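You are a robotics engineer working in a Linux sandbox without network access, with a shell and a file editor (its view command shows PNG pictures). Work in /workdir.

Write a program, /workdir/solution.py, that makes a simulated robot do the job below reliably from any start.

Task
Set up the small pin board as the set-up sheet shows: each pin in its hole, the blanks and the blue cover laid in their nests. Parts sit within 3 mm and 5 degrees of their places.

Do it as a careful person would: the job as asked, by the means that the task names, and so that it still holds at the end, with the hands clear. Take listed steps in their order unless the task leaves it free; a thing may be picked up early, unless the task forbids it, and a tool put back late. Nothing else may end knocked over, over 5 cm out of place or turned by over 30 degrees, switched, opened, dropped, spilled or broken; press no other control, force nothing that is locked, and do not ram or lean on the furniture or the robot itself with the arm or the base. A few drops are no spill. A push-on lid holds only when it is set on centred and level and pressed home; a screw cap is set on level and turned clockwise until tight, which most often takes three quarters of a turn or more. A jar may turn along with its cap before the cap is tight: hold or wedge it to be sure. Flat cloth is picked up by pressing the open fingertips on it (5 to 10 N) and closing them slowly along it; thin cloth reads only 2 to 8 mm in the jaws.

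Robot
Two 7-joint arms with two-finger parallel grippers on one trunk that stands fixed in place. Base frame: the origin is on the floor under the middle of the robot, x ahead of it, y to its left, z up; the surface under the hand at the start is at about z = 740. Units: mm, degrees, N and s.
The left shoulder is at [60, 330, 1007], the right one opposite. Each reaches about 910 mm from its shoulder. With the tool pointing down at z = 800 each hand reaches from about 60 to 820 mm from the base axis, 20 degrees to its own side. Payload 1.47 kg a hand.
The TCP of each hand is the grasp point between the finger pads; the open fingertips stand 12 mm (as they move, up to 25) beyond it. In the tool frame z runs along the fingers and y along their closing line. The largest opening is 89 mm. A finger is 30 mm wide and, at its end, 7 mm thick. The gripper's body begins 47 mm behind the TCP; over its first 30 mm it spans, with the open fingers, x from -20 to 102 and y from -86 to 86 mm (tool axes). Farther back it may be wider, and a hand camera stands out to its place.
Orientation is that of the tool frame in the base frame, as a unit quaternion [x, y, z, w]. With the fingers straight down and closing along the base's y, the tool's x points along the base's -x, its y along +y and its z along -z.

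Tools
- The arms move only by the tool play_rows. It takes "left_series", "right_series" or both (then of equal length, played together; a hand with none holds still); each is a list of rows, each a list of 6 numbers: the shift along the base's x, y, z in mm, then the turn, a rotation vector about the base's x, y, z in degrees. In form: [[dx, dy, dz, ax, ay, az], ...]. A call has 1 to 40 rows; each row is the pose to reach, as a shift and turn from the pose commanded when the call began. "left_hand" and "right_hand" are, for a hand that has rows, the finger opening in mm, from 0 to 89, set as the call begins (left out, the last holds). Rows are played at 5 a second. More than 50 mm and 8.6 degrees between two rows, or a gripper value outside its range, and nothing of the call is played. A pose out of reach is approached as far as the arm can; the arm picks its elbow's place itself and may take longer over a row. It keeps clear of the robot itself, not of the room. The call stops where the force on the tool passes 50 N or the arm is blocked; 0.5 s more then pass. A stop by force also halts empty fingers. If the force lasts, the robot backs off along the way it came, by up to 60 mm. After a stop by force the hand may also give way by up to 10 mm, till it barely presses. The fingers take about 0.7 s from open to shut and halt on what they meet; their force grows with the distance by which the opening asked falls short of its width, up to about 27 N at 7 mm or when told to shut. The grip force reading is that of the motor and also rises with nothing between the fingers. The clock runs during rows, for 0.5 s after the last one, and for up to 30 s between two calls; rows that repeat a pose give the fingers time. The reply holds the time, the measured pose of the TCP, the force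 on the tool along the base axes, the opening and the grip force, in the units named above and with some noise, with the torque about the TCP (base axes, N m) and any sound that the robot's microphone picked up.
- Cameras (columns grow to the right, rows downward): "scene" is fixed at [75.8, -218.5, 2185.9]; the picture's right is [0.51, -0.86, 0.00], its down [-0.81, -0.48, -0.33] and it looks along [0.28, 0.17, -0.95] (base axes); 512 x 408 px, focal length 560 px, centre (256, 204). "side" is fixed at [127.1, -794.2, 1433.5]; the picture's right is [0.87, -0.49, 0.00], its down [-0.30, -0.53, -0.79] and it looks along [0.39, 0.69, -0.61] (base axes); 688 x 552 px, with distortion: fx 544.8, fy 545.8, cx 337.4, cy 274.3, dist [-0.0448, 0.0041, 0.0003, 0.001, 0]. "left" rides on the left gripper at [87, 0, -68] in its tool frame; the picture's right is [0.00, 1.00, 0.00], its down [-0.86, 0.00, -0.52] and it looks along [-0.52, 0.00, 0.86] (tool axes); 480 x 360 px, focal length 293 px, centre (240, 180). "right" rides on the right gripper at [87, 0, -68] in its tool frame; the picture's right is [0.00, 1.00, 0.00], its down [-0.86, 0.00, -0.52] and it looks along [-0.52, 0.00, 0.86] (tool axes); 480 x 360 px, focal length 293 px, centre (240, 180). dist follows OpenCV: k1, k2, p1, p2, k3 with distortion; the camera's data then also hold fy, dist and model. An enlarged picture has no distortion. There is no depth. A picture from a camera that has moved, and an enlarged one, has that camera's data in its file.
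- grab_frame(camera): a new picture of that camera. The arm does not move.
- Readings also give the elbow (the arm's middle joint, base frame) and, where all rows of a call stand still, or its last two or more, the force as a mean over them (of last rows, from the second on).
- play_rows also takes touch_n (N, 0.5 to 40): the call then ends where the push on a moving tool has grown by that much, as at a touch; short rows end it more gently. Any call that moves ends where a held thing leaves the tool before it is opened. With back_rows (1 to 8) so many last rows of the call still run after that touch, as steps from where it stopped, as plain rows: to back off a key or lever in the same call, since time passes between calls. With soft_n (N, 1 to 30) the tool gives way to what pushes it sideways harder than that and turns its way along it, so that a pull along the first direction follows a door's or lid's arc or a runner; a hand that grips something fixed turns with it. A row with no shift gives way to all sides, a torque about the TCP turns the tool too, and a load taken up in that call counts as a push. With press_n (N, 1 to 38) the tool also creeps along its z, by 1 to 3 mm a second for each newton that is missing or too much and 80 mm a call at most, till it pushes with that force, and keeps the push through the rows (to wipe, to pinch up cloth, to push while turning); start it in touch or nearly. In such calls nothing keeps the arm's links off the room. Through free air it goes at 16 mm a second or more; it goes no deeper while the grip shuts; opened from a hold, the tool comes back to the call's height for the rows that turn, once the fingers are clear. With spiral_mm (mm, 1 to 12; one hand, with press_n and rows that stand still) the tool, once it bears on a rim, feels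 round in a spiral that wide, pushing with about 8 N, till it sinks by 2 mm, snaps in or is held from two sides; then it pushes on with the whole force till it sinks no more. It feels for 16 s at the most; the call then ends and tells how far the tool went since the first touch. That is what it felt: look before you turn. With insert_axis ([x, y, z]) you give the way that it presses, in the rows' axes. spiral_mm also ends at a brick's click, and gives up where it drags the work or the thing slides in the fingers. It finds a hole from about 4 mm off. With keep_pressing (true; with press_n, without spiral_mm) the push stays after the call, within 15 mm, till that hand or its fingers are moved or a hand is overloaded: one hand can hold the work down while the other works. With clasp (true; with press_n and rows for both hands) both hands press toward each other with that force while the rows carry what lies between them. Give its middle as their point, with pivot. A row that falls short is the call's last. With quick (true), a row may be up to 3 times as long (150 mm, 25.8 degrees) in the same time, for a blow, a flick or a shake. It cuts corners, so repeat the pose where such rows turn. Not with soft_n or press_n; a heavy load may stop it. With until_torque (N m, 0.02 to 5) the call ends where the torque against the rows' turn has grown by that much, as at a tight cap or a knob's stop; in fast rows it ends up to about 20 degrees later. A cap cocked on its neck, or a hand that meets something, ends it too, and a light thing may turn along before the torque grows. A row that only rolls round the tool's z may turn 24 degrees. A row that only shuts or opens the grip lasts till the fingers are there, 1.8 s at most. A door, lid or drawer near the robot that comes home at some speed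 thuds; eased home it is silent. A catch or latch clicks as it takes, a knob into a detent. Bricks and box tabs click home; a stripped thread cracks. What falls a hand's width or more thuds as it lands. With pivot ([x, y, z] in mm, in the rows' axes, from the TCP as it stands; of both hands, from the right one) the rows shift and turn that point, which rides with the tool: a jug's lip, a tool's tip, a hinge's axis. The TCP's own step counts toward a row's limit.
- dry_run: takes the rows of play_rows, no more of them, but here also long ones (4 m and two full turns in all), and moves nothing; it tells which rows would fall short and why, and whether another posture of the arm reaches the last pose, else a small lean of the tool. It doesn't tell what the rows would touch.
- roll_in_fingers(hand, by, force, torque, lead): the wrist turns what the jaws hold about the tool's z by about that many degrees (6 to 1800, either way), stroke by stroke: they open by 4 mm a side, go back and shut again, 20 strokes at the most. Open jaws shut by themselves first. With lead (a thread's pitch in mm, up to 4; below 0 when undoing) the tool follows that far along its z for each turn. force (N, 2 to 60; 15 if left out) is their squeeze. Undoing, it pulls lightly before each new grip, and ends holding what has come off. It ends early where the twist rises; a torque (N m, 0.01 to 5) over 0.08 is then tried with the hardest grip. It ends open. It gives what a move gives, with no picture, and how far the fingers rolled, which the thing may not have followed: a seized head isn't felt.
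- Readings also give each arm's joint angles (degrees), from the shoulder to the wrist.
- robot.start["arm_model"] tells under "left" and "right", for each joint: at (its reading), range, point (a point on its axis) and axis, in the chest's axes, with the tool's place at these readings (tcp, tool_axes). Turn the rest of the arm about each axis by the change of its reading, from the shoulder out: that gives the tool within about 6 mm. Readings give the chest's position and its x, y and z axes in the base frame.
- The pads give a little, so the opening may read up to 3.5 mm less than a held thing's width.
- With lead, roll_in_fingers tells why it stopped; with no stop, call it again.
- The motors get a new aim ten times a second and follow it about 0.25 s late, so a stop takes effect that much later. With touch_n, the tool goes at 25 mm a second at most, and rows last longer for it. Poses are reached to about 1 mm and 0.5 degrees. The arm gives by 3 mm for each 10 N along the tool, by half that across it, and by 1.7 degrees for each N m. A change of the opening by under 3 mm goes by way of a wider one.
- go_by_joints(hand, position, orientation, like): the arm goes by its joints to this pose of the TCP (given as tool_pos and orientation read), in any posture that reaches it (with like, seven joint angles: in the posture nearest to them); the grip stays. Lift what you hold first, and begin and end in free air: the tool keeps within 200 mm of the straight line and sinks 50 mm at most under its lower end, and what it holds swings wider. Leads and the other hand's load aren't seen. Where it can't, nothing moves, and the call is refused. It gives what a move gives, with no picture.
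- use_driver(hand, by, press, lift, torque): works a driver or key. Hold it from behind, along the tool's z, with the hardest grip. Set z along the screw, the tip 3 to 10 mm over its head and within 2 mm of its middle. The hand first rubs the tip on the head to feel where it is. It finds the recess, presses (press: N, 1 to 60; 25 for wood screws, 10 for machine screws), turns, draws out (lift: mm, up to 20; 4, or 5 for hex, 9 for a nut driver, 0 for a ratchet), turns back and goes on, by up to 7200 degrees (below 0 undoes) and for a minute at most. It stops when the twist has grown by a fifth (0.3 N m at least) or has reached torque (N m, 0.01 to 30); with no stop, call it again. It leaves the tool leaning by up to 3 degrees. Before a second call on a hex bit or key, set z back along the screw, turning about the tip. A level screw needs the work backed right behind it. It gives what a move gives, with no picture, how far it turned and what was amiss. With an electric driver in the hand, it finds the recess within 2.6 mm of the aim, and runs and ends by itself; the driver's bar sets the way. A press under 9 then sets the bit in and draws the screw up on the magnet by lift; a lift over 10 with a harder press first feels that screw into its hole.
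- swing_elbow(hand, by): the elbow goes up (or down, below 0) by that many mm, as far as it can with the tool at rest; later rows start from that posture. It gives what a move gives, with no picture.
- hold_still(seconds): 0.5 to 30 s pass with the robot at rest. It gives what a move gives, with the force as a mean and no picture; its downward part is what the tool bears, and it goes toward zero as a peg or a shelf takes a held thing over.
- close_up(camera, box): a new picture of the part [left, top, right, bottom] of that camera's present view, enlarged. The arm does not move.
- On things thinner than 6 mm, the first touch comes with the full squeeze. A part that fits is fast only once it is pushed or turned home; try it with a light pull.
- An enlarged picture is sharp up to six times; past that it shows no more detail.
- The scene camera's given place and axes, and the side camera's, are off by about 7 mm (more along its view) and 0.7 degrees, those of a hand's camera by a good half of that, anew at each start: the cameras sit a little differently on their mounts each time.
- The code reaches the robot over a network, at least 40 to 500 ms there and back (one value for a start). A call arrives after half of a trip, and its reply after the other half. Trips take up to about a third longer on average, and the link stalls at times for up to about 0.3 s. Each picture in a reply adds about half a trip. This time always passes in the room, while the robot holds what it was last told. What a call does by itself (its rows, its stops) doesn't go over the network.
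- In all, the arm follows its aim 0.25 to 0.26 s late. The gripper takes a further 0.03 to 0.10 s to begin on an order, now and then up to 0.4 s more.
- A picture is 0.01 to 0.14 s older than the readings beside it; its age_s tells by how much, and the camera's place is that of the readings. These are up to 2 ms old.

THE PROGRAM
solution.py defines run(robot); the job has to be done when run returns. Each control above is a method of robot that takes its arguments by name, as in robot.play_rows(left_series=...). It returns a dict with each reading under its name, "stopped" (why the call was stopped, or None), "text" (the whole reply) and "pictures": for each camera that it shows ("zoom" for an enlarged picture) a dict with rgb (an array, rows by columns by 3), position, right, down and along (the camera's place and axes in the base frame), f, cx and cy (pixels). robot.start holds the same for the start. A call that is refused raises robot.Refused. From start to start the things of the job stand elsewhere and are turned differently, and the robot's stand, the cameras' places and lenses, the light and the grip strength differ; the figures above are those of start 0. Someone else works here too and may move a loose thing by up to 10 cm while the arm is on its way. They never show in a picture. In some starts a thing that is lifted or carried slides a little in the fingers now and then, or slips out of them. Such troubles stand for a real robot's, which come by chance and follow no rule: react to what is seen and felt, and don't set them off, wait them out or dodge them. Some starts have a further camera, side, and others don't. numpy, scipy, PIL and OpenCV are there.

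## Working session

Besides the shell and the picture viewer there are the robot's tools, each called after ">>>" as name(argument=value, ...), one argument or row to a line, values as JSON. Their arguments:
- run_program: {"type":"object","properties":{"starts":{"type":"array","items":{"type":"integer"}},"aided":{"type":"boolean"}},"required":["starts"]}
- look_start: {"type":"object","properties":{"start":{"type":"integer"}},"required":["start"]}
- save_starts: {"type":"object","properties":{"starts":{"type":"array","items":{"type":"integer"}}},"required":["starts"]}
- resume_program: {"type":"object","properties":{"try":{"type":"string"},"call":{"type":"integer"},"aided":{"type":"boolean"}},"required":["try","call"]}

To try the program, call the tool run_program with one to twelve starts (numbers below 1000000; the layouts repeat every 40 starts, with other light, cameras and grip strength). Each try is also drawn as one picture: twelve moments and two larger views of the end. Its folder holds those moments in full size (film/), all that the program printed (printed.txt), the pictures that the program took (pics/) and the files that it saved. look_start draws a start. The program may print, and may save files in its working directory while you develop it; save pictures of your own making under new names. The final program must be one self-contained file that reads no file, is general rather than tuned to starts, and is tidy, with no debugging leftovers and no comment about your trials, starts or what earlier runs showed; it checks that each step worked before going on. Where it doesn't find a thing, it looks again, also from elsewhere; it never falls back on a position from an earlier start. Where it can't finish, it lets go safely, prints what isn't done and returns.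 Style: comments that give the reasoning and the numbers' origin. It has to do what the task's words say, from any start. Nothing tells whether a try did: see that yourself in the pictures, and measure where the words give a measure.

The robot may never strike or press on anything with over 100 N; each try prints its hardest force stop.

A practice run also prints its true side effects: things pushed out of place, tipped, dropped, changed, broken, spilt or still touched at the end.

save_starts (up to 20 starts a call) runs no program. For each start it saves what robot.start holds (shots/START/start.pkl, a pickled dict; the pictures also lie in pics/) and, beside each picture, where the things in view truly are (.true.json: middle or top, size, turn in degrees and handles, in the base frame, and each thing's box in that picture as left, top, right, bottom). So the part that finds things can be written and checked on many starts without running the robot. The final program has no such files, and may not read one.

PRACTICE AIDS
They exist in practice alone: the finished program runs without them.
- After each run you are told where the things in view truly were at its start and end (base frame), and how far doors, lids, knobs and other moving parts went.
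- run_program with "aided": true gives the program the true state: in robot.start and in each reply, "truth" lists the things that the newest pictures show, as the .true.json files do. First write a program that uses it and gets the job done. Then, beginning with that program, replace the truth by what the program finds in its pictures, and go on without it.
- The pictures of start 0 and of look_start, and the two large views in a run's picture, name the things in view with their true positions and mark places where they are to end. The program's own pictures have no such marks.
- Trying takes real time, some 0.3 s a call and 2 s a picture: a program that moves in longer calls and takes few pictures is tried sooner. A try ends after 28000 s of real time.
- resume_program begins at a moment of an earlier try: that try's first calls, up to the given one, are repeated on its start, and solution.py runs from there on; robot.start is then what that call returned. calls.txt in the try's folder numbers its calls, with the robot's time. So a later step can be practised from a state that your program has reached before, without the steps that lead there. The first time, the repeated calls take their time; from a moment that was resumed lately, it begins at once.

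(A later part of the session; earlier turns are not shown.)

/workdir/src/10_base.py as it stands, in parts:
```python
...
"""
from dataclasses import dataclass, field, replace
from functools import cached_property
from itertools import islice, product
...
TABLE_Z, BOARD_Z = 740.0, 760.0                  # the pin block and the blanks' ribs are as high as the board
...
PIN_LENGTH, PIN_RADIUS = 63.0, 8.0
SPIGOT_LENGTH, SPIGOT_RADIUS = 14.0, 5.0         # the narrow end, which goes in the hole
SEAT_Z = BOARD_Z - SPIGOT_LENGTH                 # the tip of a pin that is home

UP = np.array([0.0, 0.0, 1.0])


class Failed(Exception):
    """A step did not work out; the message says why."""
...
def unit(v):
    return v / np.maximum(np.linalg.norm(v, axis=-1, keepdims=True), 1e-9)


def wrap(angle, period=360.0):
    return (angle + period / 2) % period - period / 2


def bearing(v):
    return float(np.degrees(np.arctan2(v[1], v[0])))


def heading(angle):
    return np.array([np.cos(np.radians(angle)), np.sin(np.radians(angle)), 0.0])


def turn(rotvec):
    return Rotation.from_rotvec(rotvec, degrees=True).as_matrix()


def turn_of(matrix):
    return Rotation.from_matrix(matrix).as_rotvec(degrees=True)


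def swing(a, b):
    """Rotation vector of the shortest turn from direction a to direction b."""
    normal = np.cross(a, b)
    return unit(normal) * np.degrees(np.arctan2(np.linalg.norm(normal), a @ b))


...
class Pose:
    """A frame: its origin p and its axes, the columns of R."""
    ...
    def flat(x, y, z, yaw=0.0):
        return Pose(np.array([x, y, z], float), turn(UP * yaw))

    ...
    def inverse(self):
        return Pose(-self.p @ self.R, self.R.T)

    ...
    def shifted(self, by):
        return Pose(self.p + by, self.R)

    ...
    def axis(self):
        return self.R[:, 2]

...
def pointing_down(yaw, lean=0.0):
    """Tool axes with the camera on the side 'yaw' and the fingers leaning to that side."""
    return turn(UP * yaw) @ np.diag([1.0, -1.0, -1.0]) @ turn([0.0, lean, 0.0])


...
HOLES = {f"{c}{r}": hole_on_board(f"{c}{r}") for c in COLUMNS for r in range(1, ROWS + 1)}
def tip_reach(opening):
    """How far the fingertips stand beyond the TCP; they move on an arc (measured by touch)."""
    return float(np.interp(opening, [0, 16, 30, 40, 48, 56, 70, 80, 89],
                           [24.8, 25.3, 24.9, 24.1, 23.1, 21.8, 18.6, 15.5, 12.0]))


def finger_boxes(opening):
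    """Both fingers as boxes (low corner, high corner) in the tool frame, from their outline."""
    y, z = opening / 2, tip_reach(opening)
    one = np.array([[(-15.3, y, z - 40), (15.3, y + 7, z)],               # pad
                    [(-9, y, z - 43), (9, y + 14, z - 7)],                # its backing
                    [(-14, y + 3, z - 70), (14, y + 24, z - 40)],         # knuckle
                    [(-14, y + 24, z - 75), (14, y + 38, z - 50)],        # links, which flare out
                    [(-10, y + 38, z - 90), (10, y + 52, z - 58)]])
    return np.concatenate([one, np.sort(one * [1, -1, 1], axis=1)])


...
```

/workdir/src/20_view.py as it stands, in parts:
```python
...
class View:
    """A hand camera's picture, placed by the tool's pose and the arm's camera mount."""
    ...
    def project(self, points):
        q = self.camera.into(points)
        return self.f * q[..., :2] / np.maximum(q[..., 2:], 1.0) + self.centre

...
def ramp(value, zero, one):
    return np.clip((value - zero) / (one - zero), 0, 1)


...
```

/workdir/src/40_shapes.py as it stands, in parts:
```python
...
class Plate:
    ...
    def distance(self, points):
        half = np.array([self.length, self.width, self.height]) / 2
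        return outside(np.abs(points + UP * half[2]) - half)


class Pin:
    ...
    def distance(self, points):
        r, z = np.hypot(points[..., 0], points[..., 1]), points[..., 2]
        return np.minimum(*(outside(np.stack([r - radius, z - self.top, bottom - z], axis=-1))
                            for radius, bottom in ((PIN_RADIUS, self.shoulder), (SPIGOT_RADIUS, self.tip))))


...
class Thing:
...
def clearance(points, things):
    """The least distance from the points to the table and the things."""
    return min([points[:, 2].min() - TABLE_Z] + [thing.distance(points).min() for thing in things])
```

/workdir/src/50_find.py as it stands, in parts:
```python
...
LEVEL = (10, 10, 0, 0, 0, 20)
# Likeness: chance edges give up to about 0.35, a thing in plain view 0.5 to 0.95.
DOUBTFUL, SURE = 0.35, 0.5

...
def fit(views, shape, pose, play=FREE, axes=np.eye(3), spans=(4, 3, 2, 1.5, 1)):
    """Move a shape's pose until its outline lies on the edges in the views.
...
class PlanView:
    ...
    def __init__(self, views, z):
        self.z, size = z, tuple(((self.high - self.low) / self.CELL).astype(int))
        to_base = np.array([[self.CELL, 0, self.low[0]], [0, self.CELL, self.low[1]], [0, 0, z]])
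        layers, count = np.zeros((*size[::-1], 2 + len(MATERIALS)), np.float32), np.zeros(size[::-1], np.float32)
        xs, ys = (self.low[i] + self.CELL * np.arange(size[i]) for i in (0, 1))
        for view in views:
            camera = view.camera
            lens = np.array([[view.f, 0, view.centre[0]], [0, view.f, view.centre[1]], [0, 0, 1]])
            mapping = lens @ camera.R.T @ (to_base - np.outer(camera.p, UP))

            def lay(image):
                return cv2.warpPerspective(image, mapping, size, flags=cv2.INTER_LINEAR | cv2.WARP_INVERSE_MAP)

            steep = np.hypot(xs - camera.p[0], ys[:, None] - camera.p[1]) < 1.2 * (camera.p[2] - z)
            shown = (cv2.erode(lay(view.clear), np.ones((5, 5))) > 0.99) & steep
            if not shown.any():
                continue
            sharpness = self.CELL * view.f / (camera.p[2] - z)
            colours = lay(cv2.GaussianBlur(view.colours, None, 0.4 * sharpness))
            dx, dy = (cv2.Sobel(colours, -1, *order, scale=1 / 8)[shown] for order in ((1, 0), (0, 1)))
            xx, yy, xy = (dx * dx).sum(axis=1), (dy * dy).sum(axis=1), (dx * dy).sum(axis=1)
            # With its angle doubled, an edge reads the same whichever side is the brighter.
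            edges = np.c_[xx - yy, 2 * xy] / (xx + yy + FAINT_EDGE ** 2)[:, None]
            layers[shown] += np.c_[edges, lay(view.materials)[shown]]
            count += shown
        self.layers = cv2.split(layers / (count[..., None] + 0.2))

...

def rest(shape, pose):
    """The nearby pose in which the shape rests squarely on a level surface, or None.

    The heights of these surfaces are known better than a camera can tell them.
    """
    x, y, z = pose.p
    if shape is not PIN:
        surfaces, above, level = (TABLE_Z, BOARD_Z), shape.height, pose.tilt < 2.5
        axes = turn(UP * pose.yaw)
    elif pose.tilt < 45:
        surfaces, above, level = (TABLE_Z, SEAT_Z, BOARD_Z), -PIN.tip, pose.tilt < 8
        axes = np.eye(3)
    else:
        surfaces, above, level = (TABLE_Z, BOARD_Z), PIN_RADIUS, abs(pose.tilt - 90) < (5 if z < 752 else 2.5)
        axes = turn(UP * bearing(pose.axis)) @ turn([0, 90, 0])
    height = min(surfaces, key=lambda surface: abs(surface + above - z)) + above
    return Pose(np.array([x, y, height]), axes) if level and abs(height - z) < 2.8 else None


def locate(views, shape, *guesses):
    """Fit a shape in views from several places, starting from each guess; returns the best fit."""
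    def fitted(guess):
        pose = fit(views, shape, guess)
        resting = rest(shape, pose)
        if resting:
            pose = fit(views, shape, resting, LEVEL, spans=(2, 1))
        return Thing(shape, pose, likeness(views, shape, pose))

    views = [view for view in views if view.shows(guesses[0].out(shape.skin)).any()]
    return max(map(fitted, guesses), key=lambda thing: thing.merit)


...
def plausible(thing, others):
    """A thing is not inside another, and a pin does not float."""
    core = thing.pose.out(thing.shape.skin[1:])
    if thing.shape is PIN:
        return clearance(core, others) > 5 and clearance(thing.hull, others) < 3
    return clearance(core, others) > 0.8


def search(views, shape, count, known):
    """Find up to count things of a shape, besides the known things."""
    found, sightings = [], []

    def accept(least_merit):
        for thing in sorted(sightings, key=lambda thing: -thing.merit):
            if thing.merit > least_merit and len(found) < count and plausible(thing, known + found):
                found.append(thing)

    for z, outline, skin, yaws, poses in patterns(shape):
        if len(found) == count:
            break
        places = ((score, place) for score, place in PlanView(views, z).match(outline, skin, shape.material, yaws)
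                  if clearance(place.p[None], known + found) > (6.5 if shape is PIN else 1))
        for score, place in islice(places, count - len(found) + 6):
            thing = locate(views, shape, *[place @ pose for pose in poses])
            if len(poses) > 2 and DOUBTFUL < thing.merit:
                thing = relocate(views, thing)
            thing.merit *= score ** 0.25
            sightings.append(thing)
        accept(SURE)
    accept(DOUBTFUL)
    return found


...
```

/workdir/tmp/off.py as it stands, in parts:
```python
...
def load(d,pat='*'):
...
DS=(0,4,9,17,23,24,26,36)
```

View /workdir/tmp/a.png

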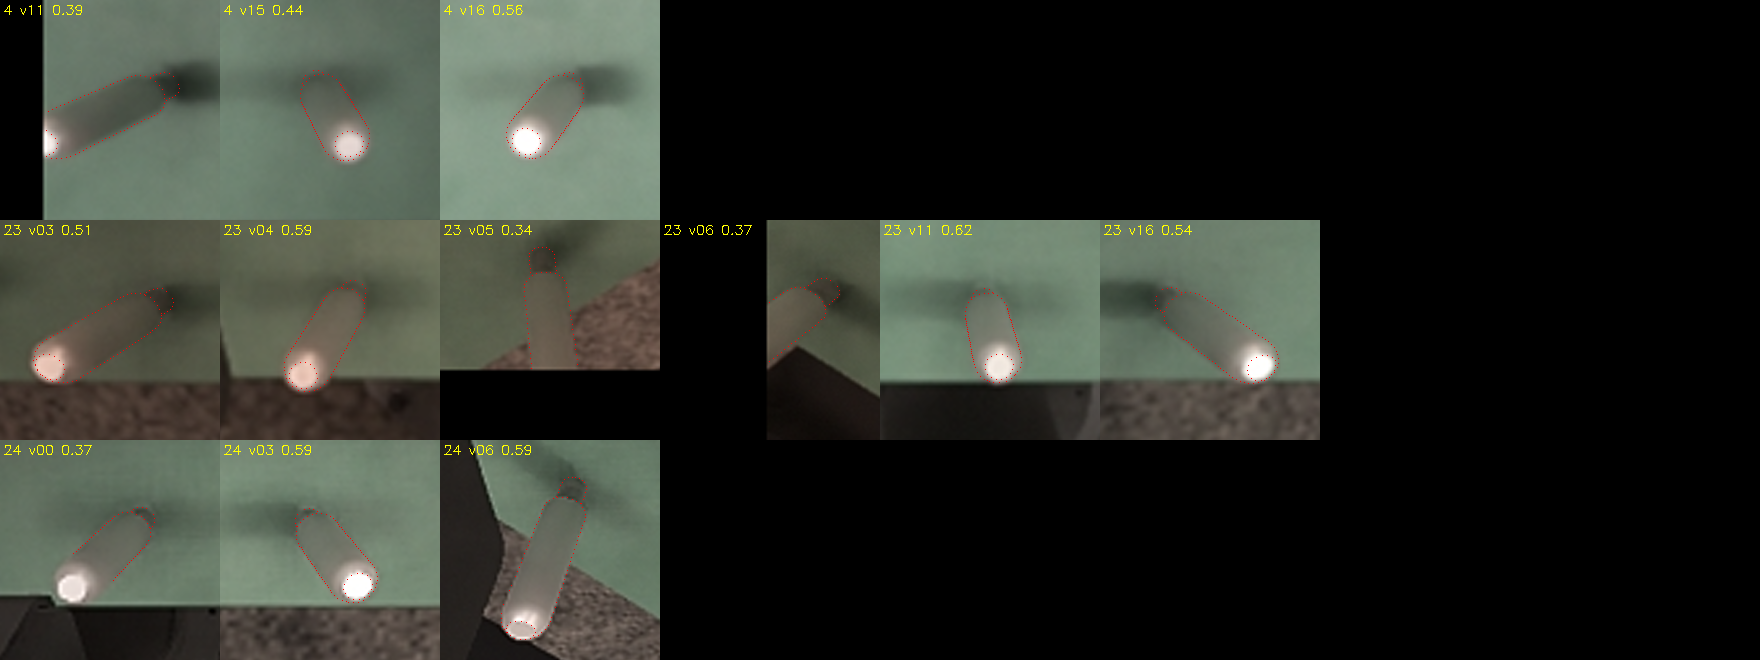

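```bash
cd /workdir && python3 - <<'E'
s=open('/workdir/src/50_find.py').read()
s=s.replace("layers / (count[..., None] + 0.2))","layers / np.maximum(count[..., None], 1.3))       # one view alone proves little")
s=s.replace("thing.merit *= score ** 0.25","thing.merit = np.sqrt(thing.merit * score)")
s=s.replace("""# Likeness: chance edges give up to about 0.35, a thing in plain view 0.5 to 0.95.
DOUBTFUL, SURE = 0.35, 0.5""","""# Likeness: chance edges seldom give over 0.4, a thing in plain view gives 0.55 to 0.95.
DOUBTFUL, SURE = 0.4, 0.55""")
s=s.replace("""        return clearance(core, others) > 5 and clearance(thing.hull, others) < 3""","""        supports = [other for other in others if other.shape is not SHEET]
        return clearance(core, others) > 5 and clearance(thing.hull, supports) < 3""")
s=s.replace("""        resting = rest(shape, pose)
        if resting:
            pose = fit(views, shape, resting, LEVEL, spans=(2, 1))
""","""        resting = rest(shape, pose)
        if resting:
            pose = fit(views, shape, resting, LEVEL, spans=(2, 1))
        elif shape is PIN:
            pose = pin_pose(pose.p, pose.axis)
""")
a=s.index("def rest("); b=s.index("def locate(")
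s=s[:a]+'''def pin_pose(middle, axis):
    """A pin's roll does not show; its frame is taken with y level, the way the fingers close on it."""
    tilt = np.linalg.norm(swing(axis, UP))
    return Pose(middle, turn(UP * bearing(axis)) @ turn([0, tilt, 0]) if tilt > 8 else np.eye(3))


def rest(shape, pose):
    """The nearby pose in which the shape rests squarely on a level surface, or None.

    The heights of these surfaces are known better than a camera can tell them.
    """
    surfaces = np.array([TABLE_Z, BOARD_Z])
    if shape is not PIN:
        heights, square, slant = surfaces + shape.height, Pose.flat(*pose.p, pose.yaw), 2.5
    elif pose.tilt < 45:
        heights, square, slant = np.r_[surfaces, SEAT_Z] - PIN.tip, pin_pose(pose.p, UP), 8
    else:
        heights, square = surfaces + PIN_RADIUS, pin_pose(pose.p, heading(bearing(pose.axis)))
        slant = 6 if pose.p[2] < BOARD_Z else 2.5       # higher up, it may rest on its spigot
    step = min(heights - pose.p[2], key=abs)
    if abs(step) < 2.8 and abs(square.tilt - pose.tilt) < slant:
        return square.shifted(UP * step)
    return None


'''+s[b:]
open('/workdir/src/50_find.py','w').write(s)
s=open('/workdir/src/10_base.py').read()
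s=s.replace("from dataclasses import dataclass, field, replace\nfrom functools import cached_property","from dataclasses import dataclass\nfrom functools import cached_property, lru_cache")
open('/workdir/src/10_base.py','w').write(s)
E
cat > src/60_arm.py <<'E'
# ---------------------------------------------------------------------------
# Arms
# ---------------------------------------------------------------------------

@lru_cache
def hand_points(opening):
    """Points all over the hand, in the tool frame. Where they are sparse, the boxes are 5 mm oversize."""
    def surface(box, step):
        low, high = np.array(box, float)
        points = np.array(list(product(*(np.linspace(a, b, int((b - a) / step) + 2) for a, b in zip(low, high)))))
        return points[((points == low) | (points == high)).any(axis=1)]

    rest_of_hand = [[(-25, -53, -60), (25, 53, -42)],           # palm
                    [(-43, -53, -165), (43, 53, -72)],          # body
                    [(-67, -30, -160), (-43, 30, -100)],        # cable box
                    [(43, -25, -110), (107, 25, -52)],          # camera
                    [(-52, -52, -300), (52, 52, -165)]]         # flange and wrist
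    return np.concatenate([surface(box, 4.5 if box[1, 2] > 0 else 8) for box in finger_boxes(opening)]
                          + [surface(box, 14) for box in rest_of_hand])


class Arm:
    """One arm: its readings, its camera and its moves, all in absolute poses."""

    ROW_MM, ROW_DEGREES, MAX_ROWS = 40.0, 7.5, 38       # under play_rows' 50 mm, 8.6 degrees, 40
    ELBOW_UP = [0, -15, 0, 117, 0, 78, 0]               # joint angles far from all limits

    def __init__(self, robot, name, readings):
        self.robot, self.name, self.readings = robot, name, readings
        self.side = 1 if name == "left" else -1
        self.shoulder = np.add(readings["chest position"], readings["arm_model"][name]["point"][0])
        picture = readings["pictures"][name]
        axes = np.column_stack([picture["right"], picture["down"], picture["along"]])
        self.given_mount = self.pose.inverse() @ Pose(picture["position"], turn(turn_of(axes)))
        self.mount, self.cast = self.given_mount, np.ones(3)

    def reading(self, key):
        return self.readings[f"{self.name}_{key}"]

    @property
    def pose(self):
        return Pose(np.array(self.reading("tool_pos"), float),
                    Rotation.from_quat(self.reading("orientation")).as_matrix())

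    @property
    def opening(self):
        return self.reading("opening")

    def holds(self, shape):
        return shape.width - 4.5 < self.opening < shape.width + 2.5      # the pads give up to 3.5

    def look(self, points=None):
        """A picture; with points, one enlarged to take just them in."""
        if points is None:
            return View(self.robot.grab_frame(camera=self.name)["pictures"][self.name], self)
        whole = View(self.robot.start["pictures"][self.name], self)
        size = np.array(whole.rgb.shape[1::-1])
        pixels = np.clip(whole.project(points), 0, size)
        half = size / 2 * np.clip(((np.ptp(pixels, axis=0) + 60) / size).max(), 1 / 3, 1)
        middle = np.clip((pixels.min(axis=0) + pixels.max(axis=0)) / 2, half, size - half)
        box = np.r_[middle - half, middle + half].round().astype(int).tolist()
        return View(self.robot.close_up(camera=self.name, box=box)["pictures"]["zoom"], self)

    def wrist_angles(self, pose):
        """A pose's lean (a rotation vector), and its yaw counted the way the last joint can go.

        That joint is in mid-range with the camera facing away from the shoulder, and ends 175
        degrees to either side. Returns (lean, outward direction, yaw from there).
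        """
        lean = swing(-UP, pose.axis)
        outward = bearing(pose.p - 247 * pose.axis - self.shoulder)
        return lean, outward, wrap(bearing(turn(-lean) @ pose.R[:, 0]) - outward)

    def strain(self, pose):
        """0 for a pose in easy reach, rising to about 3 at the arm's limits, infinite beyond.

        From the arm's model: the wrist joint is 247 mm behind the TCP and 76 mm off the tool's
        axis, and upper arm and forearm are 649 mm long together.
        """
        behind = pose.p - 247 * pose.axis
        normal = np.cross(UP, behind - self.shoulder)
        wrist = behind + 76 * unit(np.cross(normal, pose.axis))
        reach = np.linalg.norm(wrist - self.shoulder)
        twist = abs(self.wrist_angles(pose)[2])
        if not (np.linalg.norm(normal) > 170 and reach < 644 and twist < 165 and wrist[2] > SAFE_Z + 45):
            return np.inf
        return 3 * (ramp(reach, 570, 644) ** 2 + ramp(reach, 240, 100) ** 2 + ramp(twist, 60, 165) ** 2)

    def path(self, goals, pace=1.0):
        """Poses one row apart, on straight lines from here through the goals."""
        poses = []
        for a, b in zip([self.pose, *goals], goals):
            (lean_a, *yaw_a), (lean_b, *yaw_b) = self.wrist_angles(a), self.wrist_angles(b)

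            def between(t):
                return Pose(a.p + t * (b.p - a.p), turn(lean_a + t * (lean_b - lean_a))
                            @ pointing_down((1 - t) * sum(yaw_a) + t * sum(yaw_b)))

            rate = max(np.linalg.norm(turn_of(between(t + 0.1).R @ between(t).R.T)) / 0.1
                       for t in (0.0, 0.45, 0.9))
            rows = max(np.linalg.norm(b.p - a.p) / self.ROW_MM, rate / self.ROW_DEGREES) / pace
            poses += [between(t) for t in np.linspace(0, 1, int(rows) + 2)[1:]]
        return poses

    def series(self, poses):
        # Rows count from the measured pose, so each call also takes out the last one's error.
        now = self.pose
        return {f"{self.name}_series":
                [np.r_[pose.p - now.p, turn_of(pose.R @ now.R.T)].tolist() for pose in poses]}

    def can_follow(self, goals):
        pace = 2.0
        while len(poses := self.path(goals, pace)) > self.MAX_ROWS:
            pace *= 1.3
        return "fall short" not in self.robot.dry_run(**self.series(poses))["text"]

    def play(self, poses, opening=None, **options):
        """One play_rows call; returns why it was stopped, or None."""
        if opening is not None:
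            options[f"{self.name}_hand"] = float(opening)
        reply = self.robot.play_rows(**self.series(poses), **options)
        self.readings.update(reply)
        return reply["stopped"]

    def move(self, *goals, pace=1.0, opening=None):
        """Go through free air; a stop on the way is a failure."""
        poses = self.path(goals, pace) + [goals[-1]]
        for first in range(0, len(poses), self.MAX_ROWS):
            # A further call begins where the last should have ended, so no step gets too long.
            stopped = self.play(poses[max(first - 1, 0):first + self.MAX_ROWS], None if first else opening)
            if stopped:
                raise Failed(stopped)
        if np.linalg.norm(self.pose.p - goals[-1].p) > 20:
            raise Failed(f"the {self.name} arm fell short")

    def align(self, goal, within=0.5):
        """Short moves are the precise ones (about 0.3 mm), so close in on a pose in several."""
        for _ in range(5):
            miss = (self.pose.p - goal.p) * [1, 1, 0.5]
            if np.linalg.norm(miss) < within and np.linalg.norm(turn_of(self.pose.R @ goal.R.T)) < 1.2 * within:
                break
            self.move(goal, pace=0.5)

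    def lower(self, goal):
        """Go down among the things: gently, and in stretches short enough to keep the line."""
        for left in np.arange(0, self.pose.p[2] - goal.p[2] - 3, 22)[::-1]:
            stopped = self.play(self.path([goal.shifted(UP * left)], pace=0.2), touch_n=6)
            if stopped and self.pose.p[2] > goal.p[2] + 3:
                raise Failed(f"on the way down, {stopped}")

    def press(self, force, depth, **options):
        """Creep straight down till the tool bears on something, which is due within depth."""
        rows = min(int(depth / 3.2) + 3, self.MAX_ROWS)        # 16 mm a second, 5 rows a second
        return self.play([self.pose] * rows, press_n=force, insert_axis=[0, 0, -1], **options)

    def set_fingers(self, opening):
        self.play([self.pose] * 3, opening)

    def park(self):
        """Go to a place high up on the arm's own side, and undo any drift of the elbow."""
        pose = self.pose
        inward = unit(self.shoulder - pose.p) * [1, 1, 0] * max(np.linalg.norm(self.shoulder - pose.p) - 520, 0)
        # A move by joints may sink by 50 mm and swing wide, so it starts high and clear of the sheets.
        self.move(pose.shifted(inward + UP * max(980 - pose.p[2], 0)))
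        goal = Pose(self.shoulder + 400 * heading(40 * self.side) + 50 * UP, pointing_down(40 * self.side))
        try:
            self.readings.update(self.robot.go_by_joints(
                hand=self.name, position=goal.p.tolist(), like=[40 * self.side] + self.ELBOW_UP[1:],
                orientation=Rotation.from_matrix(goal.R).as_quat().tolist()))
        except self.robot.Refused:
            self.move(goal)


E
cat > src/70_plan.py <<'E'
# ---------------------------------------------------------------------------
# Planning: how to take a thing so that it can also be set down
# ---------------------------------------------------------------------------

@dataclass
class Place:
    """Where a thing is to go."""
    name: str
    shape: object
    pose: Pose
    entry: float = BOARD_Z                   # below this height it is between pins or in a hole
    leeway: np.ndarray = (0.0, 0.0, 0.0)     # it comes down this far off the pins


def pin_place(board, hole):
    return Place(f"pin in {hole}", PIN, Pose.flat(*board.out(HOLES[hole])[:2], SEAT_Z - PIN.tip))


def places_on(board):
    """All that the set-up sheet asks for, in the order of the step card."""
    pin_tops = SEAT_Z + PIN_LENGTH

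    def nest(shape, end_pin, side_pin, layer=0):
        # The part lies with its left end against one pin and its far side against two.
        middle = (HOLES[end_pin][0] + PIN_RADIUS + shape.length / 2,
                  HOLES[side_pin][1] - PIN_RADIUS - shape.width / 2, shape.height * (layer + 1))
        return Place(f"{'second ' * layer}{shape.name}", shape, board @ Pose.flat(*middle),
                     pin_tops, board.R @ [2.0, -2.5, 0.0])

    over_pins = board @ Pose.flat(*(HOLES["G2"] + HOLES["J2"]) / 2 + UP * PIERCED.height)
    return [*(pin_place(board, hole) for hole in "A6 B7 D7  G6 H7 J7  A2 B3 D3  G2 J2".split()),
            nest(STRIP, "A6", "B7"), nest(STRIP, "A6", "B7", layer=1),
            nest(NOTCHED, "G6", "H7"), nest(NOTCHED, "G6", "H7", layer=1),
            Place(PIERCED.name, PIERCED, over_pins, pin_tops),
            nest(COVER, "A2", "B3")]


def pinch(point, axes, depth, width):
    """The tool pose whose pads close on point, with their lowest corner depth below it."""
    sine, cosine = -axes[2, 0], -axes[2, 2]
    # A tilted pad dips in with one corner; point is to be in the middle of what it covers.
    x = np.sign(sine) * max(PAD_HALF_WIDTH - depth / 2 / max(abs(sine), 1e-6), 0)
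    z = tip_reach(width) - (depth - (PAD_HALF_WIDTH - abs(x)) * abs(sine)) / cosine
    return Pose(point - axes @ [x, 0, z], axes)


def grasps(thing):
    """The tool poses that take a thing, as (cost, key, pose). Grasps with one key hold it alike."""
    shape, pose = thing.shape, thing.pose
    if shape is not PIN:
        # On a rib a blank can be gripped 7 mm deep; on a flat surface the fingertips come down on that.
        depth = 7.0 if shape.height > 10 or not thing.lies_flat else -0.5
        for spin, lean, x in product((0, 180), (0, 15, -15, 30, -30), (0, 25, -25, 42, -42)):
            middle = pose.out([x, 0, -shape.height / 2])
            yield (abs(lean) / 12 + abs(x) / 10, (spin, lean, x),
                   pinch(middle, pose.R @ pointing_down(spin, lean), depth, shape.width))
        return
    for spin, lean in product(range(0, 360, 15 if pose.tilt < 8 else 180), range(-105, 106, 15)):
        axes = pose.R @ pointing_down(spin, lean)
        if axes[2, 2] > -0.48:          # over 61 degrees from straight down
            continue
        if pose.tilt < 70 and abs(lean) <= 45:      # by the head, with the pads over its top 25 mm
            yield (lean / 22) ** 2, (lean,), Pose(pose.out(UP * (PIN.top - 15)) - 15 * axes[:, 2], axes)
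        if pose.tilt > 45:                          # across the body, 1.5 mm clear of what it lies on
            for z in (15, 21, 5, -7):
                yield abs(z - 15) / 15, (lean, z), pinch(pose.out(UP * z), axes, PIN_RADIUS - 1.5, PIN.width)


def crowding(points, things):
    """0 with 12 mm to spare, up to 4 for each thing that is nearer, infinite under 1 mm."""
    middle = points.mean(axis=0)
    radius = np.linalg.norm(points - middle, axis=1).max() + 12
    gaps = np.array([thing.distance(points).min() for thing in things if thing.distance(middle) < radius])
    if (gaps < 1).any() or points[:, 2].min() < TABLE_Z + 1:
        return np.inf
    return 4 * np.sum(ramp(gaps, 12, 0) ** 2)


def openings(shape):
    """Finger openings to go down with, as (cost, opening): less room needs a better aim."""
    return [(cost, shape.width + 2 * room) for cost, room in ((0, 9), (0.6, 5.5), (2, 3))]


def letting_go(shape):
    return shape.width + 10


def touch_down(tool, shape):
    """The tool's pose when setting down: fingers that reach below a blank meet the board first."""
    return tool.shifted(UP * max(BOARD_Z - tool.out(hand_points(shape.width))[:, 2].min(), 0))


@dataclass
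class Transfer:
    cost: float
    arm: Arm
    opening: float
    pick: Pose
    put: Pose
    place: Place
    goal: Pose      # the place's pose, or one that looks the same


def transfers(thing, places, arms, others):
    """The ways to bring a thing to one of the places, best first."""
    shape = thing.shape
    spins = [Pose.flat(0, 0, 0, spin) for spin in range(0, 360, 15 if shape is PIN else shape.symmetry)]
    # At its place, the hand does come down on the board, and beside the first blank of a stack.
    beside = [other for other in others if shape is PIN or other.shape is not BOARD]

    def best(options, further_cost):
        """The cheapest of (cost, ...) options; the slow further cost is worked out only where it matters."""
        choice = (np.inf,)
        for cost, *option in sorted(options, key=lambda option: option[0]):
            if cost >= choice[0]:
                break
            choice = min(choice, (cost + further_cost(*option), *option), key=lambda option: option[0])
        return choice

    def turning(a, b):
        return np.linalg.norm(turn_of(a.R @ b.R.T)) / 400

    def room_to_pick(pick, opening):
        return crowding(pick.out(hand_points(opening)), others)

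    def room_to_put(put, place, goal):
        if abs(put.R[2, 1]) > 0.2 or put.axis[2] > -0.48:
            return np.inf
        return crowding(put.out(hand_points(letting_go(shape))), beside)

    alike = {}
    for cost, key, pick in grasps(thing):
        alike.setdefault(key, []).append((cost, pick))
    ways = []
    for arm, picks in product(arms, alike.values()):
        pick_cost, *taking = best([(cost + arm.strain(pick) + turning(arm.pose, pick) + narrow, pick, opening)
                                   for cost, pick in picks for narrow, opening in openings(shape)], room_to_pick)
        if not taking:
            continue
        pick, opening = taking
        puts = []
        for place, spin in product(places, spins):
            goal = place.pose @ spin
            put = goal @ thing.pose.inverse() @ pick
            put = put if shape is PIN else touch_down(put, shape)
            puts.append((arm.strain(put) + turning(pick, put) + 3 * (1 + put.axis[2]), put, place, goal))
        put_cost, *putting = best(puts, room_to_put)
        if putting:
            ways.append(Transfer(pick_cost + put_cost, arm, opening, pick, *putting))
    return sorted(ways, key=lambda way: way.cost)


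E
python3 - <<'E'
s=open('/workdir/src/10_base.py').read()
s=s.replace("a pin that is home\n","a pin that is home\nSAFE_Z = 828.0                                   # 19 mm over the seated pins, the tallest things\nPAD_HALF_WIDTH = 15.3\n")
s=s.replace("[(-15.3, y, z - 40), (15.3, y + 7, z)],               # pad","[(-PAD_HALF_WIDTH, y, z - 40), (PAD_HALF_WIDTH, y + 7, z)],")
s=s.replace("# its backing","# the pad's backing")
open('/workdir/src/10_base.py','w').write(s)
s=open('/workdir/src/70_plan.py').read()
s=s.replace("def grasps(thing):","def grasps(thing, others):").replace("in grasps(thing):","in grasps(thing, others):")
s=s.replace("depth = 7.0 if shape.height > 10 or not thing.lies_flat else -0.5","depth = -0.5 if lies_flush(thing, others) else 7.0")
s=s.replace("def pinch(",'''def lies_flush(thing, others):
    """Whether this is a blank with no room under its edges."""
    edges = thing.pose.out([[0, y * thing.shape.width / 2, -6] for y in (1.2, -1.2)])
    return thing.shape not in (PIN, COVER) and clearance(edges, others) < 0


def pinch(''')
open('/workdir/src/70_plan.py','w').write(s)
E
cat >> tmp/off.py <<'E'
SH={x.name:x for x in (PIN,STRIP,NOTCHED,PIERCED,COVER,BOARD,BLOCK,RIB,SHEET)}
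def fake_arms():
    out=[]
    for n,sd in (('left',1),('right',-1)):
        a=Arm.__new__(Arm); a.name=n; a.side=sd; a.shoulder=np.array([60,330.*sd,1007]); a.readings={n+'_tool_pos':[400,400*sd,1000],n+'_orientation':[1,0,0,0]}; out.append(a)
    return out
E
cat > tmp/t5.py <<'E'
exec(open('/workdir/tmp/off.py').read())
A=fake_arms()
def tl(p): return round(180-p.tilt)
for s in DS:
    K=[Thing(SH[n],Pose(p,R)) for n,p,R in pickle.load(open(f'/workdir/tmp/scene{s}.pkl','rb'))]; b=K[0].pose; P=places_on(b)
    for t in K:
        if t.shape is PIN and t.pose.tilt>5 and t.pose.p[0]<680 or t.shape is COVER or (s==0 and t is K[12]):
            if t.shape is PIN: t.pose=pin_pose(t.pose.p,t.pose.axis)
            t0=time.time(); W=transfers(t,[P[8] if t.shape is PIN else P[-1]],A,[k for k in K if k is not t])
            print(s,t.shape.name,t.pose.p.round(),round(t.pose.tilt),f'{time.time()-t0:.1f}s',[(round(float(w.cost),1),w.arm.name[0],w.opening,tl(w.pick),tl(w.put),'camhi' if w.pick.R[2,0]>0.01 else '') for w in W[:2]])
E
python3 tmp/t5.py
```

```text
0 blue cover [491. 222. 758.] 0 1.0s [(2.0, 'l', 59.0, 180, 180, ''), (2.5, 'l', 59.0, 180, 180, '')]
0 pin [634.  -6. 772.] 0 0.3s [(0.1, 'r', 34.0, 180, 180, ''), (0.2, 'l', 34.0, 180, 180, '')]
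0 pin [316. 397. 748.] 90 0.8s [(2.3, 'l', 34.0, 30, 60, ''), (2.6, 'l', 34.0, 30, 60, '')]
0 pin [394. 145. 768.] 84 2.0s [(3.7, 'l', 34.0, 39, 45, ''), (3.8, 'l', 34.0, 24, 60, '')]
4 blue cover [616.  83. 758.] 0 0.7s []
9 blue cover [448. 270. 758.] 0 0.9s [(9.6, 'l', 54, 180, 180, ''), (10.5, 'l', 54, 180, 180, '')]
9 pin [432. 183. 748.] 90 0.8s []
9 pin [222. 265. 748.] 90 0.8s [(1.4, 'r', 34.0, 60, 30, 'camhi'), (1.8, 'r', 34.0, 60, 30, 'camhi')]
17 blue cover [562. 331. 758.] 0 0.7s [(6.6, 'l', 59.0, 180, 180, ''), (6.8, 'l', 54, 15, 15, '')]
17 pin [418. 217. 763.] 50 1.5s [(1.2, 'l', 34.0, 35, 15, ''), (1.3, 'l', 34.0, 35, 15, 'camhi')]
23 blue cover [591. 453. 758.] 0 0.3s [(0.4, 'l', 66, 180, 180, ''), (1.7, 'l', 66, 15, 15, '')]
23 pin [528. 323. 748.] 90 0.2s []
24 blue cover [570. 122. 758.] 0 0.8s [(1.0, 'l', 59.0, 180, 180, ''), (1.7, 'r', 59.0, 180, 180, '')]
24 pin [557.  42. 748.] 90 0.5s []
24 pin [515.  23. 748.] 90 0.9s []
24 pin [436.  22. 767.] 79 1.9s [(2.8, 'l', 34.0, 49, 30, 'camhi'), (2.9, 'l', 34.0, 49, 30, 'camhi')]
26 blue cover [439. 126. 757.] 3 1.1s [(5.7, 'r', 66, 3, 180, ''), (5.7, 'l', 66, 3, 180, '')]
26 pin [403.  24. 748.] 90 1.0s []
36 blue cover [595. 127. 758.] 0 0.9s [(1.0, 'l', 59.0, 180, 180, ''), (1.8, 'l', 59.0, 180, 180, '')]
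36 pin [483. 245. 748.] 90 0.5s []
36 pin [417.  -1. 748.] 90 0.9s []
```

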